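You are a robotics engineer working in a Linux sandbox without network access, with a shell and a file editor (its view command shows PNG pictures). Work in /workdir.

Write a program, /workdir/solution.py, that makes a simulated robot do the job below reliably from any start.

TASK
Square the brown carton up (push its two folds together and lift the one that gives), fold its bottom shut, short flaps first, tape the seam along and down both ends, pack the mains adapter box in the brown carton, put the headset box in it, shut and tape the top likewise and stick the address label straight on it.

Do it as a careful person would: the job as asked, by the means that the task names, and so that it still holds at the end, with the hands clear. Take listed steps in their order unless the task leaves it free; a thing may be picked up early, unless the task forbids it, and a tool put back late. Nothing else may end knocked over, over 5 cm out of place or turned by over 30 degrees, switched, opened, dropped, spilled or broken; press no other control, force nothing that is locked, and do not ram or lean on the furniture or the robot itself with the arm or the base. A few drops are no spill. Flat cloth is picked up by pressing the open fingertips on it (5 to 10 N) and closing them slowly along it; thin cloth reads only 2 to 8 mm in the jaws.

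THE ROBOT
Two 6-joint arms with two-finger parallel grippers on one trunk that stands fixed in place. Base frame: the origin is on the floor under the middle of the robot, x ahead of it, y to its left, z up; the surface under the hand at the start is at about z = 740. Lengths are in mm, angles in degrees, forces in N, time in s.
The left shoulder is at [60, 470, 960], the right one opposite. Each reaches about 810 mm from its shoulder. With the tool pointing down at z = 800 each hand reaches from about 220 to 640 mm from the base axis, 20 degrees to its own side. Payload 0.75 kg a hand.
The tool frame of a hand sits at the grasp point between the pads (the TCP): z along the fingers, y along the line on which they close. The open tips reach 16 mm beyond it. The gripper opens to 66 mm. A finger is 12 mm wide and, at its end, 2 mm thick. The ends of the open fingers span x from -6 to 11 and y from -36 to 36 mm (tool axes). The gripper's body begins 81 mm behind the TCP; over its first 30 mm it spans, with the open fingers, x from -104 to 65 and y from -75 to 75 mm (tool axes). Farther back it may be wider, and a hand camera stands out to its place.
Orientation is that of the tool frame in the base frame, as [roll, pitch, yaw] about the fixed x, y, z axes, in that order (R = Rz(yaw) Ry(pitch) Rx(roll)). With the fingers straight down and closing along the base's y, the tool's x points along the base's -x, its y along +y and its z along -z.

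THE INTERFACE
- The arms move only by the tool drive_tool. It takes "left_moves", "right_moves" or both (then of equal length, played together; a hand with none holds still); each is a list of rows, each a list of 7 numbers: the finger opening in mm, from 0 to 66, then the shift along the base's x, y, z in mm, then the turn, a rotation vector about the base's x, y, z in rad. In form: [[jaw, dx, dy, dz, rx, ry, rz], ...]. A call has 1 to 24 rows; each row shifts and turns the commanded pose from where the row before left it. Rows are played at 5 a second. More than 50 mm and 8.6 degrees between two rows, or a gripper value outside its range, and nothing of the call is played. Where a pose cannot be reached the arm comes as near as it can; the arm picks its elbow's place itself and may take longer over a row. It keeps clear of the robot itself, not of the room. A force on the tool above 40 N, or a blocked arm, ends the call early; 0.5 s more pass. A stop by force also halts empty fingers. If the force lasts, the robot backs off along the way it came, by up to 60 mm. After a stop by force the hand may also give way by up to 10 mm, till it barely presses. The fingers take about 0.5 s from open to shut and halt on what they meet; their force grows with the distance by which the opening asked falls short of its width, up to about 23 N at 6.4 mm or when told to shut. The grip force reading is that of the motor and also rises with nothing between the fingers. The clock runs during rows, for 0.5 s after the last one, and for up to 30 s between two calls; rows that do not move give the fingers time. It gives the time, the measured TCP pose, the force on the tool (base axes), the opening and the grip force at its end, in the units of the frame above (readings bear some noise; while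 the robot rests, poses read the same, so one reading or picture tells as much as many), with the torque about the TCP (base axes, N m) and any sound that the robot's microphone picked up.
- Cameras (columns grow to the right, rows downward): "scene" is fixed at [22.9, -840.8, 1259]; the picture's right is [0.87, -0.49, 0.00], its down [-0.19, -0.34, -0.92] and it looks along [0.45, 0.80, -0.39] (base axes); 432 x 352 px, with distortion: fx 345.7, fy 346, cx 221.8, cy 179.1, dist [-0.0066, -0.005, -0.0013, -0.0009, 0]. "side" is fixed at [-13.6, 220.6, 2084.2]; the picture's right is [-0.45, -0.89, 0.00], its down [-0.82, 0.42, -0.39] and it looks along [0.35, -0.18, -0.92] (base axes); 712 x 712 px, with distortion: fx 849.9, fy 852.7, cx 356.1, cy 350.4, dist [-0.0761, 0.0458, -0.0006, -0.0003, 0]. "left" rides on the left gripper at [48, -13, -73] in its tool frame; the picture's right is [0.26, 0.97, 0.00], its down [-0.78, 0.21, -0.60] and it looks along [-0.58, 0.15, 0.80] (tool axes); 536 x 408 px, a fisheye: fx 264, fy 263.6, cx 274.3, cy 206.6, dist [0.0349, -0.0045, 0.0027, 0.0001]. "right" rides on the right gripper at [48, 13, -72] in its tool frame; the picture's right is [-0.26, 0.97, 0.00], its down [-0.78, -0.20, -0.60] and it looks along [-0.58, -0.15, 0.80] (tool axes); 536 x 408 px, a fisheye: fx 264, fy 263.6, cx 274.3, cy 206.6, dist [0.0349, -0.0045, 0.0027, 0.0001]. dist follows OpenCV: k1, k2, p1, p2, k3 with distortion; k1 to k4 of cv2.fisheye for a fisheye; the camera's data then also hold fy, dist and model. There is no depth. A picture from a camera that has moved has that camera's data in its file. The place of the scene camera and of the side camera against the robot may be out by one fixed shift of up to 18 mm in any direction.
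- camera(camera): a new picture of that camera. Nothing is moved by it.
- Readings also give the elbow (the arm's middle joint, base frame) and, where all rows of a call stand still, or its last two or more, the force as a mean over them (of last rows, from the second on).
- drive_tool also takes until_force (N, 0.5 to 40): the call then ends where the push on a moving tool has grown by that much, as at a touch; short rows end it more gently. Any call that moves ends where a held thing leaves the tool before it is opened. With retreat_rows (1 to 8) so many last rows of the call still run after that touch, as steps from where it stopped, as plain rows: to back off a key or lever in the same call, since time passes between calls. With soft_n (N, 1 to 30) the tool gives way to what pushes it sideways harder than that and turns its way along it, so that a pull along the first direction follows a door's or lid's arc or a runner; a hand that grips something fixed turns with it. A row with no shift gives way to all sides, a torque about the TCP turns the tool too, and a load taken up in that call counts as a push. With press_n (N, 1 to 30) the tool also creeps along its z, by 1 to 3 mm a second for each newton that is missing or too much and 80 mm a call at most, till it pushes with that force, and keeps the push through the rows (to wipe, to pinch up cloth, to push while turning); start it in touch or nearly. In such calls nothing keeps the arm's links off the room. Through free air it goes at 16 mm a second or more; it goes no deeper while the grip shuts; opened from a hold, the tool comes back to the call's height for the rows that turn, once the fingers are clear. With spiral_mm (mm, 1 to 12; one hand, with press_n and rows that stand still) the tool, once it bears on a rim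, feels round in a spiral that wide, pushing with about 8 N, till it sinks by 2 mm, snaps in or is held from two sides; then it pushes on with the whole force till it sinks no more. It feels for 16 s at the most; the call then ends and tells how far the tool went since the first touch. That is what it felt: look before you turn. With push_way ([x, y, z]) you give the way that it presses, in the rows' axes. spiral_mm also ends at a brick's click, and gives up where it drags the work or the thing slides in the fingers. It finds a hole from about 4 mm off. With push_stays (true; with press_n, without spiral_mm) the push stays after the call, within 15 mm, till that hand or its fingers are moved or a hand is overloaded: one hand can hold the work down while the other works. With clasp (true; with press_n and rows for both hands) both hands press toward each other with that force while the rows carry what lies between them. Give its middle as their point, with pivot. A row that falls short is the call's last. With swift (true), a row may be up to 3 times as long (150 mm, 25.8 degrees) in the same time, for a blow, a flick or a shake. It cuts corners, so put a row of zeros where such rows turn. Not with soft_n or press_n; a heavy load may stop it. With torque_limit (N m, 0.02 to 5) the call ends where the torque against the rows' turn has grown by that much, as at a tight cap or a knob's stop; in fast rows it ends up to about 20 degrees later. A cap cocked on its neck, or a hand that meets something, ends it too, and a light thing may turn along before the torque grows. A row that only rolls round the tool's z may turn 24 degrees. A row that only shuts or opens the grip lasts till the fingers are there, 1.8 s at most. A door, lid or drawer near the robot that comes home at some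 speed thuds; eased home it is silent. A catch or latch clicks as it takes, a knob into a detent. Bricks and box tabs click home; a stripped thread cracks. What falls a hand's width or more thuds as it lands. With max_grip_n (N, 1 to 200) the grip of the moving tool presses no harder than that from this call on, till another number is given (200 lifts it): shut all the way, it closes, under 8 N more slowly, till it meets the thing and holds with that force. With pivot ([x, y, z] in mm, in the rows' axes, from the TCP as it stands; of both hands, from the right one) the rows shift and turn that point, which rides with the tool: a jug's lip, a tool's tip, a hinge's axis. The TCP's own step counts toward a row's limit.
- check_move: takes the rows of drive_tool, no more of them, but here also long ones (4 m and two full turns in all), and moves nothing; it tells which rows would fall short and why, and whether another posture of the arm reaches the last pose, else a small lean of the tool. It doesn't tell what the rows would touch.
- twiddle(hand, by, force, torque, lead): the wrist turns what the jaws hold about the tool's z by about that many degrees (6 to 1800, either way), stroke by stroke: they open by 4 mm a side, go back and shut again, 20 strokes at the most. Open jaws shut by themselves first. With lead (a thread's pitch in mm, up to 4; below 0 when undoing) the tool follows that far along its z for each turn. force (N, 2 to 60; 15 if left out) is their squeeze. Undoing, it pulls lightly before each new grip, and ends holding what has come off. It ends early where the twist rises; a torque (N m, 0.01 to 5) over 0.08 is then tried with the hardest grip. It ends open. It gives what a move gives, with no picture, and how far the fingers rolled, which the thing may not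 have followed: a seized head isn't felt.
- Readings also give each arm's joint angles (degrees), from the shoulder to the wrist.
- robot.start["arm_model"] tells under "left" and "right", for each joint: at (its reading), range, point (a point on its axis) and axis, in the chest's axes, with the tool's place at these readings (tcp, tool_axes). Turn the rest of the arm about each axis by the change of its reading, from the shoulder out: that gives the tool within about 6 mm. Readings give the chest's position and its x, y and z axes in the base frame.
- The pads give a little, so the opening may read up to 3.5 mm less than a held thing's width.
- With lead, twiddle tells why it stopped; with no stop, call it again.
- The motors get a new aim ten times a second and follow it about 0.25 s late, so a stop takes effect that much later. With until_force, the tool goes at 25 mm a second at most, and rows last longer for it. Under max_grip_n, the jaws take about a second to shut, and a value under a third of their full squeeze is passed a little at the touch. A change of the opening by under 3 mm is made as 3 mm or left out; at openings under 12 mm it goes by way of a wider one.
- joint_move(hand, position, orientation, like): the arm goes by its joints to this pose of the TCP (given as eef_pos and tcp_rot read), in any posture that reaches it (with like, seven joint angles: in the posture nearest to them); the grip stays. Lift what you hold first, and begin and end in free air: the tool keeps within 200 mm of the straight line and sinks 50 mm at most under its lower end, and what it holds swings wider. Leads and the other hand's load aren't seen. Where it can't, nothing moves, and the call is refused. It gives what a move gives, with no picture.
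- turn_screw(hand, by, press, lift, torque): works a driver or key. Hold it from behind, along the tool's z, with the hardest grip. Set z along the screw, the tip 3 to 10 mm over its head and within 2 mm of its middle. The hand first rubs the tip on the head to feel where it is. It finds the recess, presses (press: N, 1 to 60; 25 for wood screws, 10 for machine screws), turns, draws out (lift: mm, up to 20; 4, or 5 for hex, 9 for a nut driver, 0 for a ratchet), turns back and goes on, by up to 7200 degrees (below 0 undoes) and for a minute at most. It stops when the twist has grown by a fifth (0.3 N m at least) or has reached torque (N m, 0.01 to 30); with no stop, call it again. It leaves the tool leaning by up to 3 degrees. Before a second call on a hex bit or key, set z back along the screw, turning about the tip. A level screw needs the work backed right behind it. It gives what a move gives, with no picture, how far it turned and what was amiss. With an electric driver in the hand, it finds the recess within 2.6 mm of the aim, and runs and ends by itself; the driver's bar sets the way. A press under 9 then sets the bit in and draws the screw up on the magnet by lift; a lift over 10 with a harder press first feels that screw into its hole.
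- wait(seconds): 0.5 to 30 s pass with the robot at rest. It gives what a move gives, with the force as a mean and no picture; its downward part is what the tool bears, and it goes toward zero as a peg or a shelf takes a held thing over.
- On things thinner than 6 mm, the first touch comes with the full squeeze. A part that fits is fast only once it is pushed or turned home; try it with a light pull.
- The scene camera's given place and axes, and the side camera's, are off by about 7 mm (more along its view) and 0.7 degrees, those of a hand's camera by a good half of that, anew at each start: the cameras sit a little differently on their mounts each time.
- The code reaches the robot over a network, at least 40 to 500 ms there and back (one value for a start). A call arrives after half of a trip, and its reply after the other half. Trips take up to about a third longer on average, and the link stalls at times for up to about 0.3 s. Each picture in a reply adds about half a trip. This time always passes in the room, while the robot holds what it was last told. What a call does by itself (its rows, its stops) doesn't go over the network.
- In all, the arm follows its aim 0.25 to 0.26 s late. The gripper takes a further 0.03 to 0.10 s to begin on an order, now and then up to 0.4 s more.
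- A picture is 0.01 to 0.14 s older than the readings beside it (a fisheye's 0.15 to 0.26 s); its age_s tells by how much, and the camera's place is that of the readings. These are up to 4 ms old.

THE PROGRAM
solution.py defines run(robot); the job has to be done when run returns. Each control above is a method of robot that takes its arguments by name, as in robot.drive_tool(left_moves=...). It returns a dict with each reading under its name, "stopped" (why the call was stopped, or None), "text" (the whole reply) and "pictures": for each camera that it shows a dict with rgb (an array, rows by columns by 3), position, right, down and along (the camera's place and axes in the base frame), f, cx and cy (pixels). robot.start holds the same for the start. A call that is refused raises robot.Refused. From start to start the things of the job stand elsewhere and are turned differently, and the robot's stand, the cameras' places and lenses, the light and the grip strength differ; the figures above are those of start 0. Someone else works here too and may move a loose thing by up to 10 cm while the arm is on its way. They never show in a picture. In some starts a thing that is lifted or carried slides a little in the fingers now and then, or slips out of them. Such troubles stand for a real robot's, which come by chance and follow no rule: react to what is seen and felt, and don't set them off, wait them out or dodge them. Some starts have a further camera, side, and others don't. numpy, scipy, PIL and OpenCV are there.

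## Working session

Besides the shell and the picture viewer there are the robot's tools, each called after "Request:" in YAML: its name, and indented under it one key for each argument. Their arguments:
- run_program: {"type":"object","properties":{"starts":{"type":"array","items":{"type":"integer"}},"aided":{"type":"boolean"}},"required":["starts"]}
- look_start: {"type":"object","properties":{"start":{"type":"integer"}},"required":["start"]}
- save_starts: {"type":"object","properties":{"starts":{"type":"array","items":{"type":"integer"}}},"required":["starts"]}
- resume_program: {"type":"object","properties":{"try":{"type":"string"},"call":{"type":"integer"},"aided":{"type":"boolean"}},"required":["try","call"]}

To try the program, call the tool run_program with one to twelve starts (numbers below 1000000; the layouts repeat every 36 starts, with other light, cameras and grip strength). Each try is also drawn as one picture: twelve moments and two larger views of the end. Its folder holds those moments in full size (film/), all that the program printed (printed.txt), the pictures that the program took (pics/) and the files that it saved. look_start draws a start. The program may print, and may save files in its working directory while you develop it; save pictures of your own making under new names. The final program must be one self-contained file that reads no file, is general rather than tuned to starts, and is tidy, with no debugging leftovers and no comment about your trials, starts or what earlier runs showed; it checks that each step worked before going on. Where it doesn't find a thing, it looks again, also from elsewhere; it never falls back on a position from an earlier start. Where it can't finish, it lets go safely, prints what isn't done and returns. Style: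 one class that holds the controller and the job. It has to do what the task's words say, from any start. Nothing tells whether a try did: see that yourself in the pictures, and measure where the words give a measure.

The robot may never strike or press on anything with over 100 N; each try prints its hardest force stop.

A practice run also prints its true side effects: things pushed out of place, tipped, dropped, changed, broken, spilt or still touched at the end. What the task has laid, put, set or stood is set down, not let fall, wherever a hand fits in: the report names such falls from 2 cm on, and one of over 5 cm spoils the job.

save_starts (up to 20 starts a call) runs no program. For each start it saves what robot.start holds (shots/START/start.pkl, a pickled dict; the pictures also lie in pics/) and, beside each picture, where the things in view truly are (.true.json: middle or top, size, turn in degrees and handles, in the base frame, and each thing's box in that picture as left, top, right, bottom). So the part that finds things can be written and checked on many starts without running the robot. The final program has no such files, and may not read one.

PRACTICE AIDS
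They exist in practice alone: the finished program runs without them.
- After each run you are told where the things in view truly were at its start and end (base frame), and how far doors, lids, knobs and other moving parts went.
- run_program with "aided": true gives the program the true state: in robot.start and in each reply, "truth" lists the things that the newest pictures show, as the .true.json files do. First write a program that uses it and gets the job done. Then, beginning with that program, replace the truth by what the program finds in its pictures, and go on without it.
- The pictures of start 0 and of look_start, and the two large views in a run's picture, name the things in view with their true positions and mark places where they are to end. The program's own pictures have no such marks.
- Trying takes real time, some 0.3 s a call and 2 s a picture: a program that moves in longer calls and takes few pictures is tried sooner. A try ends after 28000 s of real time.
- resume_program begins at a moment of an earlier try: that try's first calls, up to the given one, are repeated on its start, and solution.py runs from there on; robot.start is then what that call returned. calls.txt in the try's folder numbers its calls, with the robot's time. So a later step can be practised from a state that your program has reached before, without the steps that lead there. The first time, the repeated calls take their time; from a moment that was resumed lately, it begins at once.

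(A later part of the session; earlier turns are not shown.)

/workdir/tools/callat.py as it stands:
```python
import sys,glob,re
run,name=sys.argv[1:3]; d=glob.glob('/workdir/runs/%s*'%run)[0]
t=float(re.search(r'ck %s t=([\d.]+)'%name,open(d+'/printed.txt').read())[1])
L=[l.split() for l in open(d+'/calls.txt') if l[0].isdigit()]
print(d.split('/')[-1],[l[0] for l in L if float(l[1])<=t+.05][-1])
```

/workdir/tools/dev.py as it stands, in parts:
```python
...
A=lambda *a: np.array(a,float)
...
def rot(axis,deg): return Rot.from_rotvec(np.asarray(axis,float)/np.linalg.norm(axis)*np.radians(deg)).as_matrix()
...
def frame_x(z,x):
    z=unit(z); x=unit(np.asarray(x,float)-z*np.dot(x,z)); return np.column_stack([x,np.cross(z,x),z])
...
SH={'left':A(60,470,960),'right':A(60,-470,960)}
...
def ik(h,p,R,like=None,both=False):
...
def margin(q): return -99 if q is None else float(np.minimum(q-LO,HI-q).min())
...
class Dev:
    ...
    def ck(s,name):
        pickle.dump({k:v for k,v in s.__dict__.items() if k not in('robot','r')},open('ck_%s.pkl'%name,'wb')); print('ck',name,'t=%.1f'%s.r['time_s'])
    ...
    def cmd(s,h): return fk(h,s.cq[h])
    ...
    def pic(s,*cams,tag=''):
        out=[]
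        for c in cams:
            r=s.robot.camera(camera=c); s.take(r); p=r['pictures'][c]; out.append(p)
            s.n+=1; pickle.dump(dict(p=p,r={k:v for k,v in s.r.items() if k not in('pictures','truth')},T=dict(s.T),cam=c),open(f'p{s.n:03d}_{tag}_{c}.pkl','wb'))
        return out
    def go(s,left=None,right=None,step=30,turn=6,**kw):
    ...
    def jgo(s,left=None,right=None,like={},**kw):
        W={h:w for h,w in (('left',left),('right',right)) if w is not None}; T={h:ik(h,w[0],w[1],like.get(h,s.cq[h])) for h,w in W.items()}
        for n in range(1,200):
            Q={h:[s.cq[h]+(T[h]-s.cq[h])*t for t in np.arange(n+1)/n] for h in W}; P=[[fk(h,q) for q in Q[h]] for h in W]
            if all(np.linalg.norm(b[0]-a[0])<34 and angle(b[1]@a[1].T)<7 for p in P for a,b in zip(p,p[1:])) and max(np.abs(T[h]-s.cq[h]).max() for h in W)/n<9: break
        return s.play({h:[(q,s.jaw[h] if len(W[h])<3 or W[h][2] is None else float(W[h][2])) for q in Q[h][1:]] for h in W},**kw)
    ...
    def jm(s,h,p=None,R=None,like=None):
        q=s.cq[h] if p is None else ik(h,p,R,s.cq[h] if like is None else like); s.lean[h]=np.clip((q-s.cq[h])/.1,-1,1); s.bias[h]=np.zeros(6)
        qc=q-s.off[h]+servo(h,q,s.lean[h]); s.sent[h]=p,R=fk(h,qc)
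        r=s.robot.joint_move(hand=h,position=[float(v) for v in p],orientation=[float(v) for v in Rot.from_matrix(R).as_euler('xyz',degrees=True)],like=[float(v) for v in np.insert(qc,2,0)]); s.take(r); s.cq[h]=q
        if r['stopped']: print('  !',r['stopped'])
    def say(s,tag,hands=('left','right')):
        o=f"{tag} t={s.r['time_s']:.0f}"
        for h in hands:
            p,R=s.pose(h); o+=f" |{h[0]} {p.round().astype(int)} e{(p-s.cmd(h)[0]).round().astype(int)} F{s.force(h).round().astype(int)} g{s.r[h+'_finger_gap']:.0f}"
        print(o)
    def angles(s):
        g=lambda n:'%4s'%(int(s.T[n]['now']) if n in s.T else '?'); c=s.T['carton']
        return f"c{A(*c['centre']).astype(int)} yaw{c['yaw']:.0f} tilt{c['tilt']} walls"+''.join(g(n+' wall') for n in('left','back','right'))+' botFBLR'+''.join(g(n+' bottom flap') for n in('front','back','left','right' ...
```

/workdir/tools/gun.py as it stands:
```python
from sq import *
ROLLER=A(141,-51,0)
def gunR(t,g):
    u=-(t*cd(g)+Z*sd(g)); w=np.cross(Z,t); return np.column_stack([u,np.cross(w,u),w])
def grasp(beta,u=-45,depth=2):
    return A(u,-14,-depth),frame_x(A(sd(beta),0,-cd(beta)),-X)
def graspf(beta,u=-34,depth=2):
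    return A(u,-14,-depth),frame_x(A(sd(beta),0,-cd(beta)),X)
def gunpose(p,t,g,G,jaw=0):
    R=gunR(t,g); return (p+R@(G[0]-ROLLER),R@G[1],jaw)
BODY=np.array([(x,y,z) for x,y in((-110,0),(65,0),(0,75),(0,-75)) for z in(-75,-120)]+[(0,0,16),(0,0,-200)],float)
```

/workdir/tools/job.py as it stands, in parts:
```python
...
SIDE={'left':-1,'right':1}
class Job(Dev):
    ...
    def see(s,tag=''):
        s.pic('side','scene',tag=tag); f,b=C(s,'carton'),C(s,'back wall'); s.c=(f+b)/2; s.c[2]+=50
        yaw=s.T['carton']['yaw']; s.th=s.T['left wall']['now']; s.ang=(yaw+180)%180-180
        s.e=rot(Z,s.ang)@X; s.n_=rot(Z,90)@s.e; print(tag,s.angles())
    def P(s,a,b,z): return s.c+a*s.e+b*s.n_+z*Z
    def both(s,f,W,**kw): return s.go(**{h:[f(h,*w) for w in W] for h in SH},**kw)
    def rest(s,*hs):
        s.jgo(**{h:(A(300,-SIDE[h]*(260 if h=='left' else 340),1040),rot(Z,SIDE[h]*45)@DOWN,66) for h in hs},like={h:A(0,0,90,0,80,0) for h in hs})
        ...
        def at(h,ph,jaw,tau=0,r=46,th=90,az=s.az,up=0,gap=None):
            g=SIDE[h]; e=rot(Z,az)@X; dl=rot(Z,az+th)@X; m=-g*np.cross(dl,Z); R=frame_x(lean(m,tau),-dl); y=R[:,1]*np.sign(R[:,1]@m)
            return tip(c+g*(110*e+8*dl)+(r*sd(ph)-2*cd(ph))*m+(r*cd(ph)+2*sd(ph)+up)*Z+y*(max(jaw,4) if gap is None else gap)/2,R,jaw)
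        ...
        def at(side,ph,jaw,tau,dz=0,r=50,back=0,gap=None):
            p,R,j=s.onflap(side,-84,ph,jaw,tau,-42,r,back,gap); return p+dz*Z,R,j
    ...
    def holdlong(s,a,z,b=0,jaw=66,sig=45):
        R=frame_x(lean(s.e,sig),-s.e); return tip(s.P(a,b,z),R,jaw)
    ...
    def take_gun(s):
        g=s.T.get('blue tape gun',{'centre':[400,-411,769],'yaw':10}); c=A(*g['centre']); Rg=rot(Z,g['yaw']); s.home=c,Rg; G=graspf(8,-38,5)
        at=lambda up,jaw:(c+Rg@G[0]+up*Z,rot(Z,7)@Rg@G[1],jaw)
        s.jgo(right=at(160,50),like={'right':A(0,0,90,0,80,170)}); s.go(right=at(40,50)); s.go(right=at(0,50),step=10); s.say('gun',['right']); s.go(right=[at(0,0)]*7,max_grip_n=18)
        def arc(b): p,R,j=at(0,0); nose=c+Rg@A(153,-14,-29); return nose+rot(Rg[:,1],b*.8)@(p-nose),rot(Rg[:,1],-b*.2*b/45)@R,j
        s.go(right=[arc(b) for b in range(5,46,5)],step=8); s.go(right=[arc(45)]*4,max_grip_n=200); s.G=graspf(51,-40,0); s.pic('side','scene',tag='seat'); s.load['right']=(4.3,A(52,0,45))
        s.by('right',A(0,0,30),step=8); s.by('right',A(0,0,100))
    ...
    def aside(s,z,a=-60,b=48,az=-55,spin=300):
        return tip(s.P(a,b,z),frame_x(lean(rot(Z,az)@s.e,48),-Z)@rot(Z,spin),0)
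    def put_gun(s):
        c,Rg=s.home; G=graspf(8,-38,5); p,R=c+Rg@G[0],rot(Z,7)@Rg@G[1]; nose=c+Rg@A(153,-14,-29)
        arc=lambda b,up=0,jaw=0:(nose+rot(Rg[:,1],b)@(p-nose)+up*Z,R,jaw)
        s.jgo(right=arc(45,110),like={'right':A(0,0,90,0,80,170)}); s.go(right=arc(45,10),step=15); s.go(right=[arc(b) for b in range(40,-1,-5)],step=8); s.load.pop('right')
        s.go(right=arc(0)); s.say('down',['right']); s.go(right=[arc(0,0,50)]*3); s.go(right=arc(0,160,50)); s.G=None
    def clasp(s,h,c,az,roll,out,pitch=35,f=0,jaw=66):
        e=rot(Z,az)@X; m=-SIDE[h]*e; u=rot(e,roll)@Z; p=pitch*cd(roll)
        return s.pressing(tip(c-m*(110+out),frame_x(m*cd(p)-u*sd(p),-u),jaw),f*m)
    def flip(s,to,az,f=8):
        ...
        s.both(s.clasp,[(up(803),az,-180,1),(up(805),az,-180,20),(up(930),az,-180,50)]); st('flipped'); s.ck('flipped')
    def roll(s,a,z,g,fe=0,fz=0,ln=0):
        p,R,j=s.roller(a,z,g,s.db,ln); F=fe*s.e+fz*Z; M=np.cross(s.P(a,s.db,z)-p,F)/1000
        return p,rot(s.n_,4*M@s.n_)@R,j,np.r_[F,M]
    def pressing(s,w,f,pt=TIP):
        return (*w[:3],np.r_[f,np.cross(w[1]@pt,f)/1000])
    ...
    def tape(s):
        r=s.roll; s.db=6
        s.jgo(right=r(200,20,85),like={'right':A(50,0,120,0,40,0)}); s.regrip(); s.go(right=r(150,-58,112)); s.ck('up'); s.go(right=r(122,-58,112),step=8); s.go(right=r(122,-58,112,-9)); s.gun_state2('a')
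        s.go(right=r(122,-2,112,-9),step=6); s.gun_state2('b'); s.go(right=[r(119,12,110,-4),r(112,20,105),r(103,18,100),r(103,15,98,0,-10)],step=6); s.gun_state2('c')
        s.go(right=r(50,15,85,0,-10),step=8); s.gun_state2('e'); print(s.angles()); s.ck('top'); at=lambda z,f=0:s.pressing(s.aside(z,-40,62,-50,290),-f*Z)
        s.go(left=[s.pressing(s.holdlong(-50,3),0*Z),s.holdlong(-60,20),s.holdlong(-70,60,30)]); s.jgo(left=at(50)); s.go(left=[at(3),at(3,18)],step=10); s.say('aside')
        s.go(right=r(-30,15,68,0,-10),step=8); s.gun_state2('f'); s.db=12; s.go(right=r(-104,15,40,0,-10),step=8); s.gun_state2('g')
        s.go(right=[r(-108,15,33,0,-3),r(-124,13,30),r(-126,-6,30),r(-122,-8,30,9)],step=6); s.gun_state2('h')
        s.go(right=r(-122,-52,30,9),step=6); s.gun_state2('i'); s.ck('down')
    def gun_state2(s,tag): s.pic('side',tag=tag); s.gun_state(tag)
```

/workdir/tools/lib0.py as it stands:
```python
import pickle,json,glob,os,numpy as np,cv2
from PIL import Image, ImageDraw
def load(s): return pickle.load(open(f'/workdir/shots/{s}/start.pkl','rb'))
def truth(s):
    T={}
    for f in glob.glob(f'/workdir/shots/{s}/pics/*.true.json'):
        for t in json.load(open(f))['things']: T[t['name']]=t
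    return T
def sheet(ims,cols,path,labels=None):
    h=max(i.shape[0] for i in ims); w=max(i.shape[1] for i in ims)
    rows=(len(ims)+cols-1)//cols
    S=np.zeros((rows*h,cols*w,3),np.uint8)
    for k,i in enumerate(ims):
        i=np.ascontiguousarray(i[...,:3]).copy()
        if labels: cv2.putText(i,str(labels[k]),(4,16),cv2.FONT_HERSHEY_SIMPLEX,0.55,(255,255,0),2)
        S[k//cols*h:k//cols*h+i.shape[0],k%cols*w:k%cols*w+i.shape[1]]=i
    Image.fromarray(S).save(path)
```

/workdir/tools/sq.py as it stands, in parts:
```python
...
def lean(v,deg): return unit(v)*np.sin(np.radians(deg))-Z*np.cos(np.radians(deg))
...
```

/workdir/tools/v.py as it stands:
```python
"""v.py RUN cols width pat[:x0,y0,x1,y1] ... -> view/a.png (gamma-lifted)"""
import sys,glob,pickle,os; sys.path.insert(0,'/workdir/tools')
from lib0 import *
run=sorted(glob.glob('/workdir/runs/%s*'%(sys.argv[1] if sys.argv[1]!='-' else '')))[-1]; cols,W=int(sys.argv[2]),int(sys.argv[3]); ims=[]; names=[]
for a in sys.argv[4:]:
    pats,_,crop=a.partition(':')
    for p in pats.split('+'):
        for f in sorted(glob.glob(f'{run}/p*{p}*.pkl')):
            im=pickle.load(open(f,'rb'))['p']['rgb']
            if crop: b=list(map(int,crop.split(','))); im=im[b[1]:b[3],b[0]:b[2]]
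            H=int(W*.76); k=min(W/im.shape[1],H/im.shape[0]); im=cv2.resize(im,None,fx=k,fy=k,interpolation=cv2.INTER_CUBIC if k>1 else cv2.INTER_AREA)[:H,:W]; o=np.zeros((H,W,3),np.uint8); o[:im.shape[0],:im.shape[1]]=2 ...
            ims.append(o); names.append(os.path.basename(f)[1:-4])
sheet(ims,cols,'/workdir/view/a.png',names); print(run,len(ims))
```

Request:
resume_program:
  try: "062_start17"
  call: 74
  aided: true

```text
start 17: the program crashed; ended at 281 s after 65 calls; force stops 0; side effects: mo carton back bottom is still touched; picture: runs/067_start17/film.png
truly, at the start (base frame, mm): brown carton middle [366.0, 0.0, 742.0], turned -90.0 degrees; mains adapter box middle [370.0, 208.0, 758.0], turned -178.0 degrees; brown carton inside top [321.0, 0.0, 818.0], turned -90.0 degrees; headset box middle [370.0, 327.0, 756.0], turned 116.0 degrees; address label middle [481.0, 255.0, 815.0], turned -90.0 degrees; brown carton front bottom flap middle [277.0, 0.0, 742.0], turned to 0.0 degrees (shut 90.0, open 0.0); brown carton left bottom flap middle [281.0, 35.0, 748.0], turned to 0.0 degrees (shut 90.0, open 0.0); brown carton left wall middle [366.0, 35.0, 748.0], turned to 2.0 degrees (shut 90.0, open 0.0); brown carton back bottom flap middle [277.0, -150.0, 751.0], turned to 0.0 degrees (shut 90.0, open 0.0); brown carton back wall middle [366.0, -150.0, 751.0], turned to 178.0 degrees (shut 90.0, open 0.0); brown carton left top flap middle [451.0, 35.0, 748.0], turned to 0.0 degrees (shut 90.0, open 0.0); brown carton front top flap middle [455.0, 0.0, 742.0], turned to 0.0 degrees (shut 90.0, open 0.0); brown carton back top flap middle [455.0, -150.0, 751.0], turned to 0.0 degrees (shut 90.0, open 0.0); label feeder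 middle [507.0, 255.0, 777.0], turned -90.0 degrees; blue tape gun middle [400.0, -411.0, 769.0], turned 10.0 degrees
truly, at the end (base frame, mm): brown carton middle [399.0, -16.0, 911.0], turned -42.0 degrees; mains adapter box middle [367.0, 221.0, 758.0], turned -178.0 degrees; brown carton inside top [446.0, 26.0, 974.0], turned -42.0 degrees; headset box middle [370.0, 327.0, 756.0], turned 116.0 degrees; address label middle [481.0, 255.0, 815.0], turned -90.0 degrees; brown carton back bottom flap middle [469.0, 53.0, 990.0], turned to 90.0 degrees (shut 90.0, open 0.0); brown carton back wall middle [499.0, 94.0, 952.0], turned to 88.7 degrees (shut 90.0, open 0.0); brown carton left bottom flap middle [391.0, 76.0, 985.0], turned to 89.8 degrees (shut 90.0, open 0.0); brown carton left wall middle [366.0, 113.0, 944.0], turned to 91.3 degrees (shut 90.0, open 0.0); brown carton front bottom flap middle [420.0, -3.0, 970.0], turned to 90.1 degrees (shut 90.0, open 0.0); brown carton right bottom flap middle [499.0, -23.0, 968.0], turned to 89.8 degrees (shut 90.0, open 0.0); brown carton back top flap middle [507.0, 117.0, 866.0], turned to 1.4 degrees (shut 90.0, open 0.0); blue tape gun middle [404.0, -400.0, 769.0], turned 16.0 degrees; brown carton left top flap middle [374.0, 136.0, 863.0], turned to 0.0 degrees (shut 90.0, open 0.0); brown carton right wall middle [532.0, -35.0, 919.0], turned to 91.3 degrees (shut 90.0, open 0.0); brown carton right top flap middle [540.0, -12.0, 837.0], turned to 0.0 degrees (shut 90.0, open 0.0)
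truly, parts that move: brown carton front bottom flap turns from 90 (shut) to 0 (open) degrees: 0 at the start, 0 to 90.3 on the way, 90.1 at the end; brown carton left bottom flap turns from 90 (shut) to 0 (open) degrees: 0 at the start, 0 to 90 on the way, 89.8 at the end; brown carton left wall turns from 90 (shut) to 0 (open) degrees: 2 at the start, 2 to 91.4 on the way, 91.3 at the end; brown carton back bottom flap turns from 90 (shut) to 0 (open) degrees: 0 at the start, 0 to 90.3 on the way, 90 at the end; brown carton back wall turns from 90 (shut) to 0 (open) degrees: 178 at the start, 88.6 to 178 on the way, 88.7 at the end; brown carton left top flap turns from 90 (shut) to 0 (open) degrees: 0 at the start, 0 to 0 on the way, 0 at the end; brown carton front top flap turns from 90 (shut) to 0 (open) degrees: 0 at the start, 0 to 2.1 on the way, 0.9 at the end; brown carton back top flap turns from 90 (shut) to 0 (open) degrees: 0 at the start, 0 to 2 on the way, 1.4 at the end
50
ck up t=191.1
a t=195 roller [126   1 -62] gam 111 lean 1 G [-48 -12   3] b49 F [ 2 -7 -6] M-1.84 g23.4
   heard r,rip
b t=198 roller [128  -1  -5] gam 111 lean 1 G [-48 -12   3] b49 F [  7   1 -10] M-1.26 g23.4
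   heard rip
c t=203 roller [105   1  13] gam 98 lean 0 G [-49 -12   2] b49 F [ 5  6 10] M0.72 g21.8
   heard r,rip
e t=207 roller [54 -1 14] gam 86 lean 1 G [-48 -12   0] b49 F [3 1 9] M0.08 g21.8
c[ 331 -158  866] yaw-43 tilt90 walls  91  88  91 botFBLR  90  90  90  90 top   2   0   0   0
ck top t=206.9
aside t=216 |l [404 -15 930] e[ 2  2 -1] F[-1  1 31] g0 |r [ 441 -152 1121] e[ 1 -4  2] F[3 1 9] g22
   heard r,r,rip
f t=221 roller [-17  -2  14] gam 66 lean 1 G [-47 -12  -2] b49 F [ 5 -6  6] M-0.65 g21.8
   heard r,rip
g t=227 roller [-95   0  16] gam 37 lean 1 G [-44 -11  -5] b48 F [10 -9  2] M-0.92 g23.0
   heard rip
h t=232 roller [-124    0   -8] gam 31 lean 1 G [-44 -13  -4] b50 F [-10   0  -2] M1.66 g23.0
   heard rip
i t=235 roller [-123    0  -50] gam 31 lean 1 G [-44 -13  -5] b50 F [-9  0  0] M1.10 g23.0
ck down t=234.8
j t=238 roller [-145    3  -89] gam 37 lean -0 G [-46 -14  -5] b51 F [-2  1 -2] M0.10 g22.6
k t=241 roller [-153    5  -83] gam 61 lean -1 G [-48 -14  -4] b50 F [-10   9  -2] M0.08 g22.6
l t=243 roller [-134    2  -71] gam 54 lean 0 G [-46 -13  -4] b50 F [-3 -6 -1] M1.14 g22.6
m t=245 roller [-145   -1  -65] gam 64 lean 0 G [-47 -14  -4] b48 F [-17   5   4] M0.62 g23.0
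n t=247 roller [-183    3  -76] gam 67 lean -0 G [-48 -14  -5] b50 F [ 8 -9 -6] M0.08 g22.6
-20
   heard snap
40
90
down t=276 |r [ 367 -433  766] e[ 2 -1  2] F[2 0 4] g22
taped c[399 -16 911] yaw-42 tilt75 walls  91  88  91 botFBLR  90  90  89  89 top   0   1   0   0
ck taped t=280.2
Traceback (most recent call last):
  File "solution.py", line 11, in run
    d.jgo(left=look('left'),right=look('right'),like={h:A(30,10,100,0,50,0) for h in SH}); d.pic('left','right',tag='ends'); d.ck('ends')
    ~~~~~^^^^^^^^^^^^^^^^^^^^^^^^^^^^^^^^^^^^^^^^^^^^^^^^^^^^^^^^^^^^^^^^^^^^^^^^^^^^^^^^
  File "/workdir/tools/dev.py", line 130, in jgo
    Q={h:[s.cq[h]+(T[h]-s.cq[h])*t for t in np.arange(n+1)/n] for h in W}; P=[[fk(h,q) for q in Q[h]] for h in W]
                   ~~~~^~~~~~~~
TypeError: unsupported operand type(s) for -: 'NoneType' and 'float'
```

```bash
cd /workdir; python3 tools/v.py 067 3 400 i_side+m_side+n_side:280,200,500,420 taped_side:200,200,560,520 taped_scene:150,90,330,230
```

```text
/workdir/runs/067_start17 5
```

View /workdir/view/a.png

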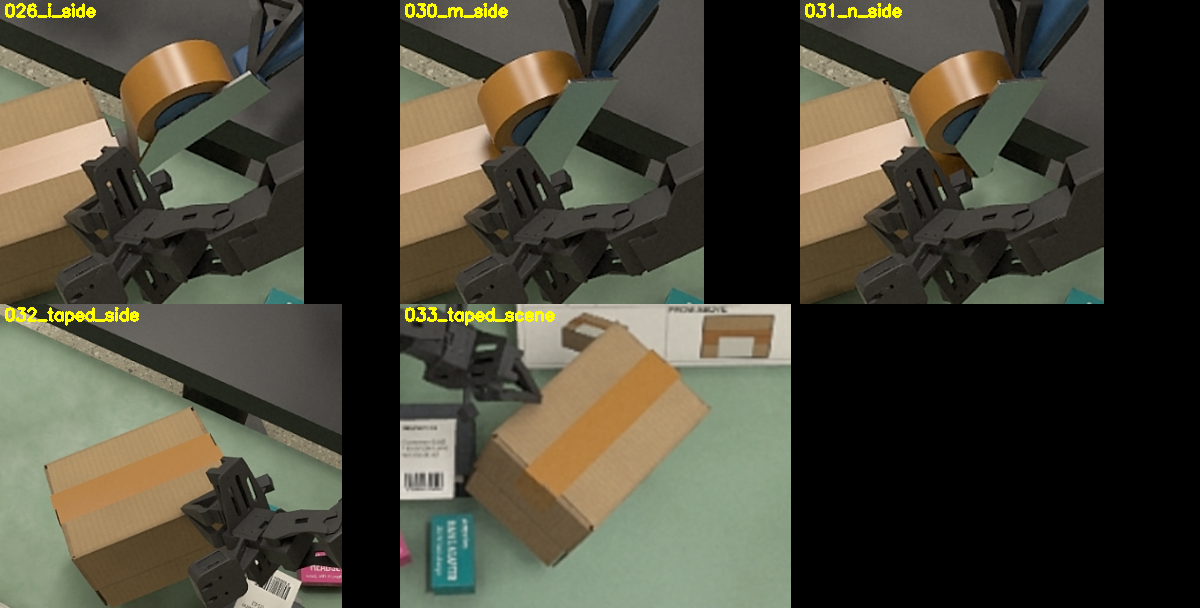

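```bash
cd /workdir
python3 - <<'E'
s=open('/workdir/tools/job.py').read()
s=s.replace("s.aside(z,-40,62,-50,290)","s.aside(z,-30,48,-58,295)").replace("at(3,18)","at(3,14)").replace("r(-122,-52,30,9)","r(-122,-80,30,9)")
open('/workdir/tools/job.py','w').write(s)
E
cat > solution.py <<'E'
import sys; sys.path.insert(0,'/workdir/tools')
from job import *
def run(robot):
    d=Job(robot,load=('062','shut')); d.jm('right',d.cmd('right')[0]+20*Z,d.cmd('right')[1]); r=d.roll; d.gun_state2=lambda t:None
    d.go(left=d.pressing(d.holdlong(-50,-4),-16*Z)); d.take_gun(); d.see('moved'); d.tape()
    d.go(right=[r(-126,-80,30),r(-150,-78,34),r(-170,-40,45),r(-185,40,70)],step=12)
    d.go(left=[(None,None,None,np.zeros(6)),(d.cmd('left')[0]+A(0,0,25),),(d.cmd('left')[0]+A(60,120,80),)]); d.go(right=r(-100,110,85)); d.put_gun(); d.see('taped'); d.ck('taped')
    look=lambda h:(d.P(SIDE[h]*190,0,20),frame_x(lean(-SIDE[h]*d.e,20),SIDE[h]*d.e),66)
    d.jgo(left=look('left'),right=look('right'),like={h:A(30,10,100,0,50,0) for h in SH}); d.pic('left','right',tag='ends'); d.ck('ends')
    d.flip(A(350,-20,0),-88)
E
AZ=-43 YW=-100 python3 tools/dry.py 383
```

```text
FAIL [('run', 5), ('tape', 116)] AttributeError("Can't get local object 'run.<locals>.<lambda>'")
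383 left [ 67.  29.  86. -41.  26.  53.] [ 68.  31.  86. -39.  28.  55.]
383 right [   6.  -10.   69.    2.   19. -103.] [ 25.  28. 136.  43.  94. 169.]
```

```bash
cd /workdir; sed -i 's/; d.gun_state2=lambda t:None/; Job.gun_state2=lambda s,t:None/' solution.py; AZ=-43 YW=-100 python3 tools/dry.py 383
```

```text
383 left [  28.    7.   67.  -41.   16. -127.] [ 73.  38. 128. 143.  74.  70.]
383 right [   6.  -10.   42.  -70.   19. -135.] [ 95.  51. 138. 117. 105. 170.]
  near {('tape', 120): (9, 'finger-', 'nose'), ('tape', 121): (17, 'rail', 'roll')}
```

```bash
cd /workdir; sed -i "s/s.aside(z,-30,48,-58,295)/s.aside(z,-30,53,-58,295)/; s/s.gun_state2('f'); s.db=12;/s.gun_state2('f'); s.db=9;/" tools/job.py
```

```text
(no output)
```

Request:
resume_program:
  try: "062_start17"
  call: 74
  aided: true

```text
start 17: the program ran to its end; ended at 310 s after 69 calls; force stops 3, the hardest at 46 N; side effects: mo carton is still touched; mo carton back bottom is still touched; mo carton back is still touched; picture: runs/068_start17/film.png
truly, at the start (base frame, mm): brown carton middle [366.0, 0.0, 742.0], turned -90.0 degrees; mains adapter box middle [370.0, 208.0, 758.0], turned -178.0 degrees; brown carton inside top [321.0, 0.0, 818.0], turned -90.0 degrees; headset box middle [370.0, 327.0, 756.0], turned 116.0 degrees; address label middle [481.0, 255.0, 815.0], turned -90.0 degrees; brown carton front bottom flap middle [277.0, 0.0, 742.0], turned to 0.0 degrees (shut 90.0, open 0.0); brown carton left bottom flap middle [281.0, 35.0, 748.0], turned to 0.0 degrees (shut 90.0, open 0.0); brown carton left wall middle [366.0, 35.0, 748.0], turned to 2.0 degrees (shut 90.0, open 0.0); brown carton back bottom flap middle [277.0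, -150.0, 751.0], turned to 0.0 degrees (shut 90.0, open 0.0); brown carton back wall middle [366.0, -150.0, 751.0], turned to 178.0 degrees (shut 90.0, open 0.0); brown carton left top flap middle [451.0, 35.0, 748.0], turned to 0.0 degrees (shut 90.0, open 0.0); brown carton front top flap middle [455.0, 0.0, 742.0], turned to 0.0 degrees (shut 90.0, open 0.0); brown carton back top flap middle [455.0, -150.0, 751.0], turned to 0.0 degrees (shut 90.0, open 0.0); label feeder middle [507.0, 255.0, 777.0], turned -90.0 degrees; blue tape gun middle [400.0, -411.0, 769.0], turned 10.0 degrees
truly, at the end (base frame, mm): brown carton middle [178.0, -36.0, 863.0], turned -91.0 degrees; mains adapter box middle [367.0, 221.0, 758.0], turned -178.0 degrees; brown carton inside top [254.0, -38.0, 908.0], turned -91.0 degrees; headset box middle [370.0, 327.0, 756.0], turned 116.0 degrees; address label middle [481.0, 255.0, 815.0], turned -90.0 degrees; brown carton left bottom flap middle [257.0, 38.0, 910.0], turned to 89.8 degrees (shut 90.0, open 0.0); brown carton left wall middle [257.0, 76.0, 863.0], turned to 91.8 degrees (shut 90.0, open 0.0); brown carton back bottom flap middle [293.0, -34.0, 914.0], turned to 90.1 degrees (shut 90.0, open 0.0); brown carton back wall middle [331.0, -35.0, 864.0], turned to 88.2 degrees (shut 90.0, open 0.0); brown carton right wall middle [252.0, -147.0, 863.0], turned to 91.8 degrees (shut 90.0, open 0.0); brown carton right top flap middle [253.0, -148.0, 778.0], turned to -1.2 degrees (shut 90.0, open 0.0); brown carton back top flap middle [343.0, -35.0, 777.0], turned to -16.2 degrees (shut 90.0, open 0.0); brown carton right bottom flap middle [251.0, -109.0, 910.0], turned to 89.8 degrees (shut 90.0, open 0.0); brown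 carton front bottom flap middle [215.0, -37.0, 913.0], turned to 90.1 degrees (shut 90.0, open 0.0); brown carton left top flap middle [258.0, 76.0, 778.0], turned to 1.0 degrees (shut 90.0, open 0.0); brown carton front top flap middle [179.0, -36.0, 774.0], turned to 0.6 degrees (shut 90.0, open 0.0)
truly, parts that move: brown carton front bottom flap turns from 90 (shut) to 0 (open) degrees: 0 at the start, 0 to 90.3 on the way, 90.1 at the end; brown carton left bottom flap turns from 90 (shut) to 0 (open) degrees: 0 at the start, 0 to 90 on the way, 89.8 at the end; brown carton left wall turns from 90 (shut) to 0 (open) degrees: 2 at the start, 2 to 91.8 on the way, 91.8 at the end; brown carton back bottom flap turns from 90 (shut) to 0 (open) degrees: 0 at the start, 0 to 90.3 on the way, 90.1 at the end; brown carton back wall turns from 90 (shut) to 0 (open) degrees: 178 at the start, 88.2 to 178 on the way, 88.2 at the end; brown carton left top flap turns from 90 (shut) to 0 (open) degrees: 0 at the start, 0 to 1.6 on the way, 1 at the end; brown carton front top flap turns from 90 (shut) to 0 (open) degrees: 0 at the start, 0 to 4.3 on the way, 0.6 at the end; brown carton back top flap turns from 90 (shut) to 0 (open) degrees: 0 at the start, -21.7 to 2 on the way, -16.2 at the end
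gun t=165 |r [ 365 -431  764] e[0 0 0] F[1 1 3] g50
moved c[ 332 -157  866] yaw-43 tilt90 walls  91  88  91 botFBLR  90  90  90  90 top   0   1   0   0
G [-45.  -11.4   0.5] beta 48
ck up t=191.0
   heard r,rip
   heard rip
   heard r,rip
c[ 331 -158  866] yaw-43 tilt90 walls  91  88  91 botFBLR  90  90  90  90 top   2   0   0   0
ck top t=205.0
aside t=214 |l [406 -30 932] e[1 1 0] F[ 3 -1 26] g0 |r [ 442 -148 1122] e[ 1 -3  3] F[5 0 9] g22
   heard r,r,rip
   heard r,rip
   heard rip
   heard rip
ck down t=231.2
   heard snap
down t=261 |r [ 366 -433  765] e[ 1 -1  1] F[2 0 1] g22
taped c[ 332 -157  866] yaw-43 tilt90 walls  91  88  91 botFBLR  90  90  90  90 top   1   1   0   0
ck taped t=264.8
ck ends t=276.9
clasp t=283 |l [292 -19 867] e[-6  1  0] F[-8 12  0] g66 |r [ 476 -191  868] e[  7 -11   1] F[13 -3 -2] g66
turned t=288 |l [364  71 864] e[8 9 0] F[ 0 17  4] g66 |r [ 369 -190  863] e[ 4 -9 -2] F[  3 -16   3] g66
c[249 -60 866] yaw-90 tilt90 walls  91  88  91 botFBLR  90  90  89  89 top   1   0   0   0
lift t=291 |l [349  53 945] e[-7 -8  7] F[ 0  1 -4] g66 |r [ 356 -171  942] e[-8 10  4] F[ 0  0 -5] g66
c[242 -60 866] yaw-88 tilt90 walls  91  88  91 botFBLR  90  90  89  89 top   1   1   0   0
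half t=296 |l [365  63 952] e[ 5 -4 27] F[ 8 -1  6] g64 |r [ 373 -179  950] e[ 4  8 25] F[ 9  3 12] g64
c[212 -61 866] yaw-88 tilt91 walls  91  88  91 botFBLR  90  90  89  89 top   4 -21   0   0
over t=302 |l [348  58 937] e[-7 -9  7] F[-7  4  1] g66 |r [ 359 -177  935] e[-5  9  5] F[-6 -1  0] g66
c[174 -59 862] yaw-90 tilt86 walls  91  88  91 botFBLR  90  90  89  89 top   0  -8   0   0
  ! stopped in row 4 (left hand): the force on the tool passed its limit at 43 N (the readings are from after the stop); the commanded pose is now the measured one
  ! stopped in row 10 (left hand): the force on the tool passed its limit at 40 N (the readings are from after the stop); the commanded pose is now the measured one
down t=308 |l [360  67 925] e[0 0 0] F[0 0 1] g66 |r [ 370 -158  842] e[0 0 0] F[ 2  1 -4] g66
  ! stopped in row 5 (left hand): the force on the tool passed its limit at 46 N (the readings are from after the stop); the commanded pose is now the measured one
flipped t=309 |l [362  68 925] e[0 0 0] F[-1  1  1] g66 |r [ 371 -157  827] e[0 0 0] F[ 4  1 -4] g66
c[178 -36 863] yaw-91 tilt90 walls  91  88  91 botFBLR  90  90  89  89 top   0 -16   1  -1
ck flipped t=309.3
```

```bash
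cd /workdir; python3 tools/v.py 068 3 400 ends_left+ends_right:100,20,436,300 turned_side+lift_side:130,150,600,510 turned_scene+lift_scene:130,110,330,262
```

```text
/workdir/runs/068_start17 6
```

View /workdir/view/a.png

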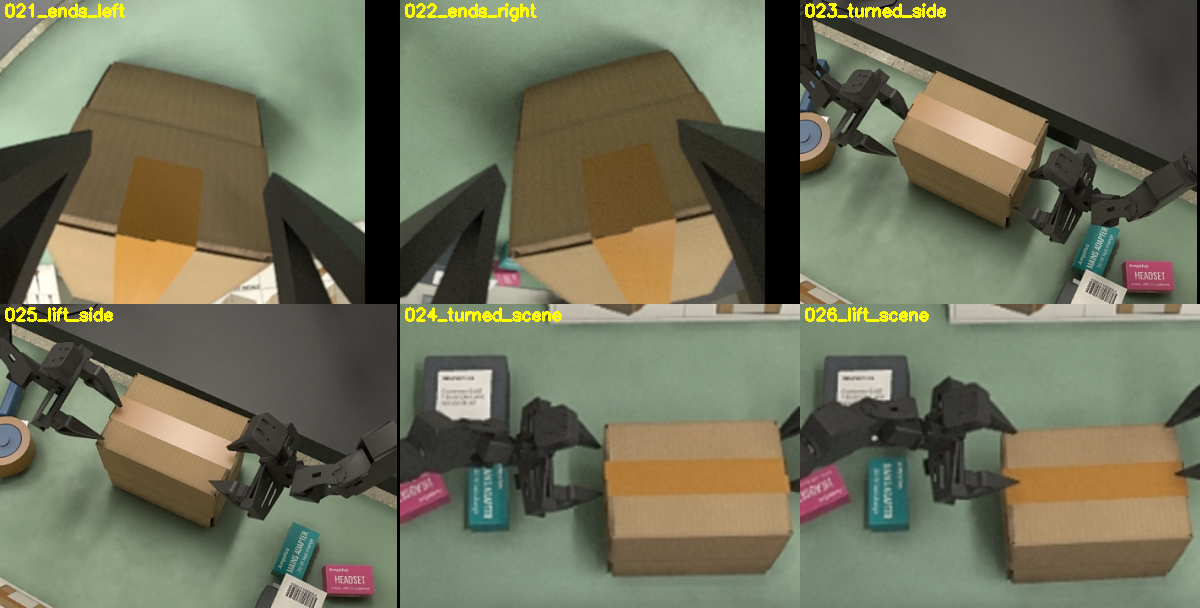

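```bash
cd /workdir
cat > solution.py <<'E'
import sys; sys.path.insert(0,'/workdir/tools')
from job import *
def run(robot):
    s=Job(robot,load=('068','ends')); s.see('a')
    c=s.c-65*Z; a0=s.ang; low=A(400,-60,c[2])
    s.jgo(like={'left':A(30,10,100,0,50,0),'right':A(30,10,100,0,50,0)},**{h:s.clasp(h,c+90*Z,a0,0,45,54) for h in SH})
    s.both(s.clasp,[(c,a0,0,20,54)]); s.both(s.clasp,[(c,a0,0,5,54),(c,a0,0,5,54,3)],step=8)
    s.both(s.clasp,[(low,-88,0,5,54,3)],turn=4); s.both(s.clasp,[(low,-88,0,30,40)]); s.see('t'); s.ck('turned')
    for pitch,f,jaw in((35,3,66),(35,12,66),(35,8,0),(10,8,66),(10,8,0)):
        c=s.c-55*Z; a=s.ang
        s.both(s.clasp,[(c,a,0,25,pitch,0,jaw)]); s.both(s.clasp,[(c,a,0,5,pitch,0,jaw),(c,a,0,5,pitch,f,jaw)],step=8); s.say('in')
        s.both(s.clasp,[(c+25*Z,a,0,5,pitch,f,jaw)],step=5); s.say('up'); s.see('%d_%d_%d'%(pitch,f,jaw))
        s.both(s.clasp,[(c,a,0,5,pitch,f,jaw),(c,a,0,25,pitch,0,jaw)],step=8); s.see('')
E
AZ=-43 YW=-100 python3 tools/dry.py 383; python3 tools/callat.py 068 ends
```

```text
FAIL [('run', 11), ('both', 10)] RuntimeError('left unreachable wp0 t0.62 [276.8  -0.9 874.3] q=[  59.    19.8  120.6  178.2   13.6 -179.1] from [  53.5   20.   120.1  142.1   15.1 -150.8]')
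383 left [  35.   13.   96.  -39.   17. -114.] [ 73.  28. 108.  77.  47.  59.]
383 right [  17.   20.   46.   23.   45. -125.] [  26.   47.  116.   69.  105. -100.]
068_start17 121
```

Request:
resume_program:
  try: "068_start17"
  call: 121
  aided: true

```text
start 17: the program ran to its end; ended at 340 s after 49 calls; force stops 0; side effects: none; picture: runs/069_start17/film.png
truly, at the start (base frame, mm): brown carton middle [366.0, 0.0, 742.0], turned -90.0 degrees; mains adapter box middle [370.0, 208.0, 758.0], turned -178.0 degrees; brown carton inside top [321.0, 0.0, 818.0], turned -90.0 degrees; headset box middle [370.0, 327.0, 756.0], turned 116.0 degrees; address label middle [481.0, 255.0, 815.0], turned -90.0 degrees; brown carton front bottom flap middle [277.0, 0.0, 742.0], turned to 0.0 degrees (shut 90.0, open 0.0); brown carton left bottom flap middle [281.0, 35.0, 748.0], turned to 0.0 degrees (shut 90.0, open 0.0); brown carton left wall middle [366.0, 35.0, 748.0], turned to 2.0 degrees (shut 90.0, open 0.0); brown carton back bottom flap middle [277.0, -150.0, 751.0], turned to 0.0 degrees (shut 90.0, open 0.0); brown carton back wall middle [366.0, -150.0, 751.0], turned to 178.0 degrees (shut 90.0, open 0.0); brown carton left top flap middle [451.0, 35.0, 748.0], turned to 0.0 degrees (shut 90.0, open 0.0); brown carton front top flap middle [455.0, 0.0, 742.0], turned to 0.0 degrees (shut 90.0, open 0.0); brown carton back top flap middle [455.0, -150.0, 751.0], turned to 0.0 degrees (shut 90.0, open 0.0); label feeder middle [507.0, 255.0, 777.0], turned -90.0 degrees; blue tape gun middle [400.0, -411.0, 769.0], turned 10.0 degrees
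truly, at the end (base frame, mm): brown carton middle [260.0, -31.0, 866.0], turned -92.0 degrees; mains adapter box middle [367.0, 221.0, 758.0], turned -178.0 degrees; brown carton inside top [336.0, -34.0, 911.0], turned -92.0 degrees; headset box middle [370.0, 327.0, 756.0], turned 116.0 degrees; address label middle [481.0, 255.0, 815.0], turned -90.0 degrees; brown carton right wall middle [333.0, -144.0, 866.0], turned to 91.3 degrees (shut 90.0, open 0.0); brown carton left wall middle [341.0, 79.0, 866.0], turned to 91.3 degrees (shut 90.0, open 0.0); brown carton right bottom flap middle [333.0, -106.0, 913.0], turned to 89.7 degrees (shut 90.0, open 0.0); brown carton left bottom flap middle [340.0, 41.0, 913.0], turned to 89.7 degrees (shut 90.0, open 0.0); brown carton right top flap middle [332.0, -144.0, 782.0], turned to 0.0 degrees (shut 90.0, open 0.0); brown carton left top flap middle [341.0, 79.0, 782.0], turned to 0.0 degrees (shut 90.0, open 0.0); brown carton front bottom flap middle [298.0, -33.0, 917.0], turned to 90.0 degrees (shut 90.0, open 0.0); brown carton back bottom flap middle [375.0, -32.0, 917.0], turned to 89.9 degrees (shut 90.0, open 0.0); brown carton back wall middle [413.0, -34.0, 866.0], turned to 88.7 degrees (shut 90.0, open 0.0); brown carton back top flap middle [413.0, -34.0, 778.0], turned to 1.4 degrees (shut 90.0, open 0.0); brown carton front top flap middle [260.0, -31.0, 778.0], turned to 0.2 degrees (shut 90.0, open 0.0)
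truly, parts that move: brown carton front bottom flap turns from 90 (shut) to 0 (open) degrees: 0 at the start, 0 to 90.3 on the way, 90 at the end; brown carton left bottom flap turns from 90 (shut) to 0 (open) degrees: 0 at the start, 0 to 90 on the way, 89.7 at the end; brown carton left wall turns from 90 (shut) to 0 (open) degrees: 2 at the start, 2 to 91.4 on the way, 91.3 at the end; brown carton back bottom flap turns from 90 (shut) to 0 (open) degrees: 0 at the start, 0 to 90.3 on the way, 89.9 at the end; brown carton back wall turns from 90 (shut) to 0 (open) degrees: 178 at the start, 88.6 to 178 on the way, 88.7 at the end; brown carton left top flap turns from 90 (shut) to 0 (open) degrees: 0 at the start, 0 to 0 on the way, 0 at the end; brown carton front top flap turns from 90 (shut) to 0 (open) degrees: 0 at the start, 0 to 1.9 on the way, 0.2 at the end; brown carton back top flap turns from 90 (shut) to 0 (open) degrees: 0 at the start, 0 to 2.1 on the way, 1.4 at the end
a c[ 332 -157  866] yaw-43 tilt90 walls  91  88  91 botFBLR  90  90  90  90 top   1   1   0   0
t c[260 -60 866] yaw-89 tilt90 walls  91  88  91 botFBLR  90  90  89  89 top   1   1   0   0
ck turned t=287.6
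in t=292 |l [339  75 874] e[ 5  7 -1] F[-5 14  1] g66 |r [ 341 -187  873] e[ 2 -4 -1] F[ -4 -11   2] g66
up t=294 |l [338  75 899] e[ 4  7 -1] F[-1  9 -6] g66 |r [ 340 -187  898] e[ 2 -5 -1] F[ 0 -9 -6] g66
35_3_66 c[259 -54 866] yaw-90 tilt90 walls  91  88  91 botFBLR  90  90  89  89 top   1   1   0   0
 c[259 -54 866] yaw-90 tilt90 walls  91  88  91 botFBLR  90  90  89  89 top   1   1   0   0
in t=302 |l [341  79 875] e[5 6 1] F[-4 22  0] g66 |r [ 339 -182  874] e[ 3 -5  0] F[ -3 -19   0] g66
up t=304 |l [341  79 899] e[5 6 0] F[-2 18 -6] g66 |r [ 339 -183  899] e[ 3 -5 -1] F[ -2 -17  -5] g66
35_12_66 c[259 -49 866] yaw-91 tilt90 walls  91  88  91 botFBLR  90  90  89  89 top   1   1   0   0
 c[259 -48 866] yaw-91 tilt90 walls  91  88  91 botFBLR  90  90  89  89 top   0   1   0   0
in t=312 |l [344  84 874] e[5 6 0] F[-7 18  0] g0 |r [ 337 -177  875] e[ 4 -5  0] F[ -6 -15   0] g0
up t=314 |l [345  84 901] e[7 6 2] F[-1 13 -5] g0 |r [ 339 -177  899] e[ 5 -5  0] F[  0 -13  -6] g0
35_8_0 c[260 -43 866] yaw-91 tilt90 walls  91  88  91 botFBLR  90  90  89  89 top   0   1   0   0
 c[260 -42 866] yaw-92 tilt90 walls  91  88  91 botFBLR  90  90  89  89 top   0   1   0   0
in t=323 |l [345  91 871] e[3 4 2] F[-5 15  1] g66 |r [ 332 -173  871] e[0 0 2] F[ -8 -16   5] g66
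up t=325 |l [346  91 896] e[4 4 2] F[ 6  8 -6] g66 |r [ 333 -173  894] e[ 1 -1  1] F[  5 -10  -7] g66
10_8_66 c[264 -36 890] yaw-92 tilt90 walls  91  88  91 botFBLR  90  90  89  89 top   0   1   0   0
 c[260 -36 866] yaw-92 tilt90 walls  91  88  91 botFBLR  90  90  89  89 top   0   1   0   0
in t=333 |l [344  95 871] e[3 3 3] F[-4 14  1] g0 |r [ 333 -169  870] e[ 1 -1  1] F[ -4 -14   1] g0
up t=335 |l [344  96 895] e[3 3 1] F[ 5  7 -7] g0 |r [ 335 -169  895] e[ 3 -1  1] F[ 4 -8 -7] g0
10_8_0 c[265 -32 891] yaw-92 tilt90 walls  91  88  91 botFBLR  90  90  89  89 top   0   1   0   0
 c[260 -31 866] yaw-92 tilt90 walls  91  88  91 botFBLR  90  89  89  89 top   0   1   0   0
```

```bash
cd /workdir
python3 - <<'E'
s=open('/workdir/tools/job.py').read()
i=s.index("    def clasp(s"); j=s.index("    def roll(s")
s=s[:i]+'''    def carry(s,to,az):
        def at(h,c,a,out,f=0):
            m=-SIDE[h]*rot(Z,a)@X; return s.pressing(tip(c-m*(113.5+out),frame_x(lean(m,20),-m),66,A(-8,0,0)),f*m)
        c=s.c-18*Z; t=A(to[0],to[1],c[2]); a=s.ang
        s.jgo(like={h:A(30,10,100,0,50,0) for h in SH},**{h:at(h,c+90*Z,a,25) for h in SH}); s.both(at,[(c,a,20)]); s.both(at,[(c,a,0),(c,a,0,5)],step=8); s.say('hold')
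        s.both(at,[(c+8*Z,a,0,5),(t+8*Z,az,0,5),(t-2*Z,az,0,5),(t,az,0),(t,az,20)],step=20,turn=4); s.both(at,[(t+90*Z,az,30)]); s.see('carried')
    def flip(s,f=8):
        c=s.c-85*Z; e=s.e; mid=A(c[0],c[1],930); end=A(c[0],c[1],828)
        def at(h,c,roll,out,f=0,pitch=14):
            m=-SIDE[h]*e; u=rot(e,roll)@Z; p=pitch*cd(roll)
            return s.pressing(tip(c-m*(113.5+out),frame_x(m*cd(p)-u*sd(p),np.cross(e,u)*s.fs),0),f*m)
        def st(t): s.pic('side','scene',tag=t); s.say(t); print(s.angles())
        s.jgo(like={h:A(30,10,100,90,50,0) for h in SH},**{h:at(h,c+110*Z,0,40,0,30) for h in SH})
        s.both(at,[(c,0,20)]); s.both(at,[(c,0,0),(c,0,0,f)],step=8); s.say('clasp')
        s.both(at,[(c+30*Z,0,0,f,10),(mid,0,0,f,0)],step=12); st('lift')
        s.both(at,[(mid,s.rs*r,0,f,0) for r in range(15,91,15)]); st('half')
        s.both(at,[(mid,s.rs*r,0,f,0) for r in range(105,181,15)]); st('over'); r=s.rs*180
        s.both(at,[(end+30*Z,r,0,f,10)],step=20); s.both(at,[(end-3*Z,r,0,f)],step=8); s.say('down')
        s.both(at,[(end,r,0),(end,r,20),(end+120*Z,r,50,0,30)]); s.ck('flipped')
    fs=1; rs=1
    def upright(s,tag):
        s.top=841; s.see(tag); s.c[2]=841
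        if s.e[1]>0: s.e=-s.e; s.n_=-s.n_; s.ang-=180
    def splay(s):
        def at(h,b,z):
            g=SIDE[h]; return tip(s.P(0,g*b,z),frame_x(lean(-g*s.e,30),g*s.e),0)
        s.jgo(like={h:A(30,10,100,0,50,0) for h in SH},**{h:at(h,45,130) for h in SH}); s.both(at,[(45,42)]); s.both(at,[(70,42),(110,40)],step=8); s.say('splay'); print(s.angles())
        s.both(at,[(60,45),(60,130)]); s.rest('right'); s.upright('splayed'); s.ck('splayed')
    def pack(s,name,g,d):
        t=s.T[name]; c=A(*t['centre']); L,W,H=t['size']; u=rot(Z,t['yaw'])@X
        u=max((u,-u),key=lambda u:margin(ik('left',c,frame_x(-Z,u)))-abs(ik('left',c,frame_x(-Z,u))[5]))
        at=lambda z,jaw:(c-d*u+(H/2-2+z)*Z,frame_x(-Z,u),jaw)
        s.jgo(left=at(110,66),like={'left':A(30,10,100,0,50,0)}); s.go(left=at(30,66)); s.go(left=at(0,66),step=10); s.go(left=[at(0,0)]*3); s.go(left=at(200,0)); s.say('got',['left'])
        put=lambda a,z,jaw=0:(A(*s.P(g*a,0,0)[:2],747+H-2+z),frame_x(-Z,g*s.e),jaw); a=106-L/2-d
        s.jgo(left=put(15,190)); s.go(left=put(15,45),step=15); s.go(left=[put(a+2,45),put(a,0)],step=8); s.say('put',['left']); s.pic('side','scene',tag='put'); print(s.T[name]['centre'],s.angles())
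        s.go(left=[put(a,0,66)]*2); s.go(left=[put(20,40,66),put(20,190,66)],step=15); s.upright('packed'); print(s.T[name])
'''+s[j:]
open('/workdir/tools/job.py','w').write(s)
s=open('/workdir/tools/dry.py').read()
s=s.replace("    s.e=rot(Z,s.ang)@X;","    if tag in('carried','flipped','splayed','packed'): s.c=s.place+A(0,0,s.c[2]); s.ang=-88\n    s.T.update({'mains adapter box':dict(centre=[367,221,758],yaw=-178,size=[100,54,36]),'headset box':dict(centre=[370,327,756],yaw=116,size=[85,52,32])})\n    s.e=rot(Z,s.ang)@X;")
open('/workdir/tools/dry.py','w').write(s)
E
cat > solution.py <<'E'
import sys; sys.path.insert(0,'/workdir/tools')
from job import *
def run(robot):
    s=Job(robot,load=('068','ends')); s.see('a'); s.place=A(370,-10,0); s.fs,s.rs=FS
    s.carry(s.place,-88); s.flip(); s.upright('flipped'); s.splay(); s.pack('mains adapter box',1,22); s.pack('headset box',-1,26); s.ck('packed')
FS=1,1
E
for f in 1,1 1,-1 -1,1 -1,-1; do sed -i "s/^FS=.*/FS=$f/" solution.py; echo $f; AZ=-43 YW=-100 python3 tools/dry.py 383; done
```

```text
1,1
FAIL [('run', 5), ('flip', 109), ('both', 10)] RuntimeError('left unreachable wp1 t0.33 [363.  119.3 934.3] q=[  27.    27.3  124.4  116.    76.7 -174.8] from [  26.9   27.3  124.3  116.    76.7 -169.8]')
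383 left [  24.    9.   79.  -11.   45. -155.] [ 70.  37. 125. 116.  77.  31.]
383 right [  20.    9.   50.   18.   50. -151.] [ 41.  40. 121. 108.  99. -31.]
1,-1
FAIL [('run', 5), ('pack', 127)] TypeError("unsupported operand type(s) for -: 'NoneType' and 'float'")
383 left [ 24.   6.  79. -11.  35. -70.] [ 70.  38. 127. 117.  77. 150.]
383 right [  19.  -16.   50.    0.   50. -115.] [ 45.  47. 124. 108.  99. 149.]
  near {('splay', 119): (3, 'housing', 'rail'), ('splay', 120): (24, 'housing', 'rail'), ('rest', 12): (22, 'housing', 'rail')}
-1,1
FAIL [('run', 5), ('pack', 127)] TypeError("unsupported operand type(s) for -: 'NoneType' and 'float'")
383 left [ 23.   8.  79. -11.  35. -71.] [ 70.  39. 127. 117.  77. 149.]
383 right [  19.  -16.   50.    0.   50. -115.] [ 45.  47. 124. 108.  99. 148.]
  near {('splay', 119): (7, 'housing', 'rail'), ('splay', 120): (24, 'housing', 'rail'), ('rest', 12): (22, 'housing', 'rail')}
-1,-1
FAIL [('run', 5), ('flip', 108), ('both', 10)] RuntimeError('right unreachable wp3 t1.00 [ 372.  -139.5  934.3] q=[ 22.3  28.5 121.7 107.8  80.1 178.2] from [ 22.3  28.6 121.8 107.9  80.1 173.1]')
383 left [ 25.   8.  79. -11.  45. -58.] [ 70.  37. 127. 116.  77. 149.]
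383 right [  20.    9.   50.   18.   50. -115.] [ 41.  40. 124. 108.  99. 148.]
```

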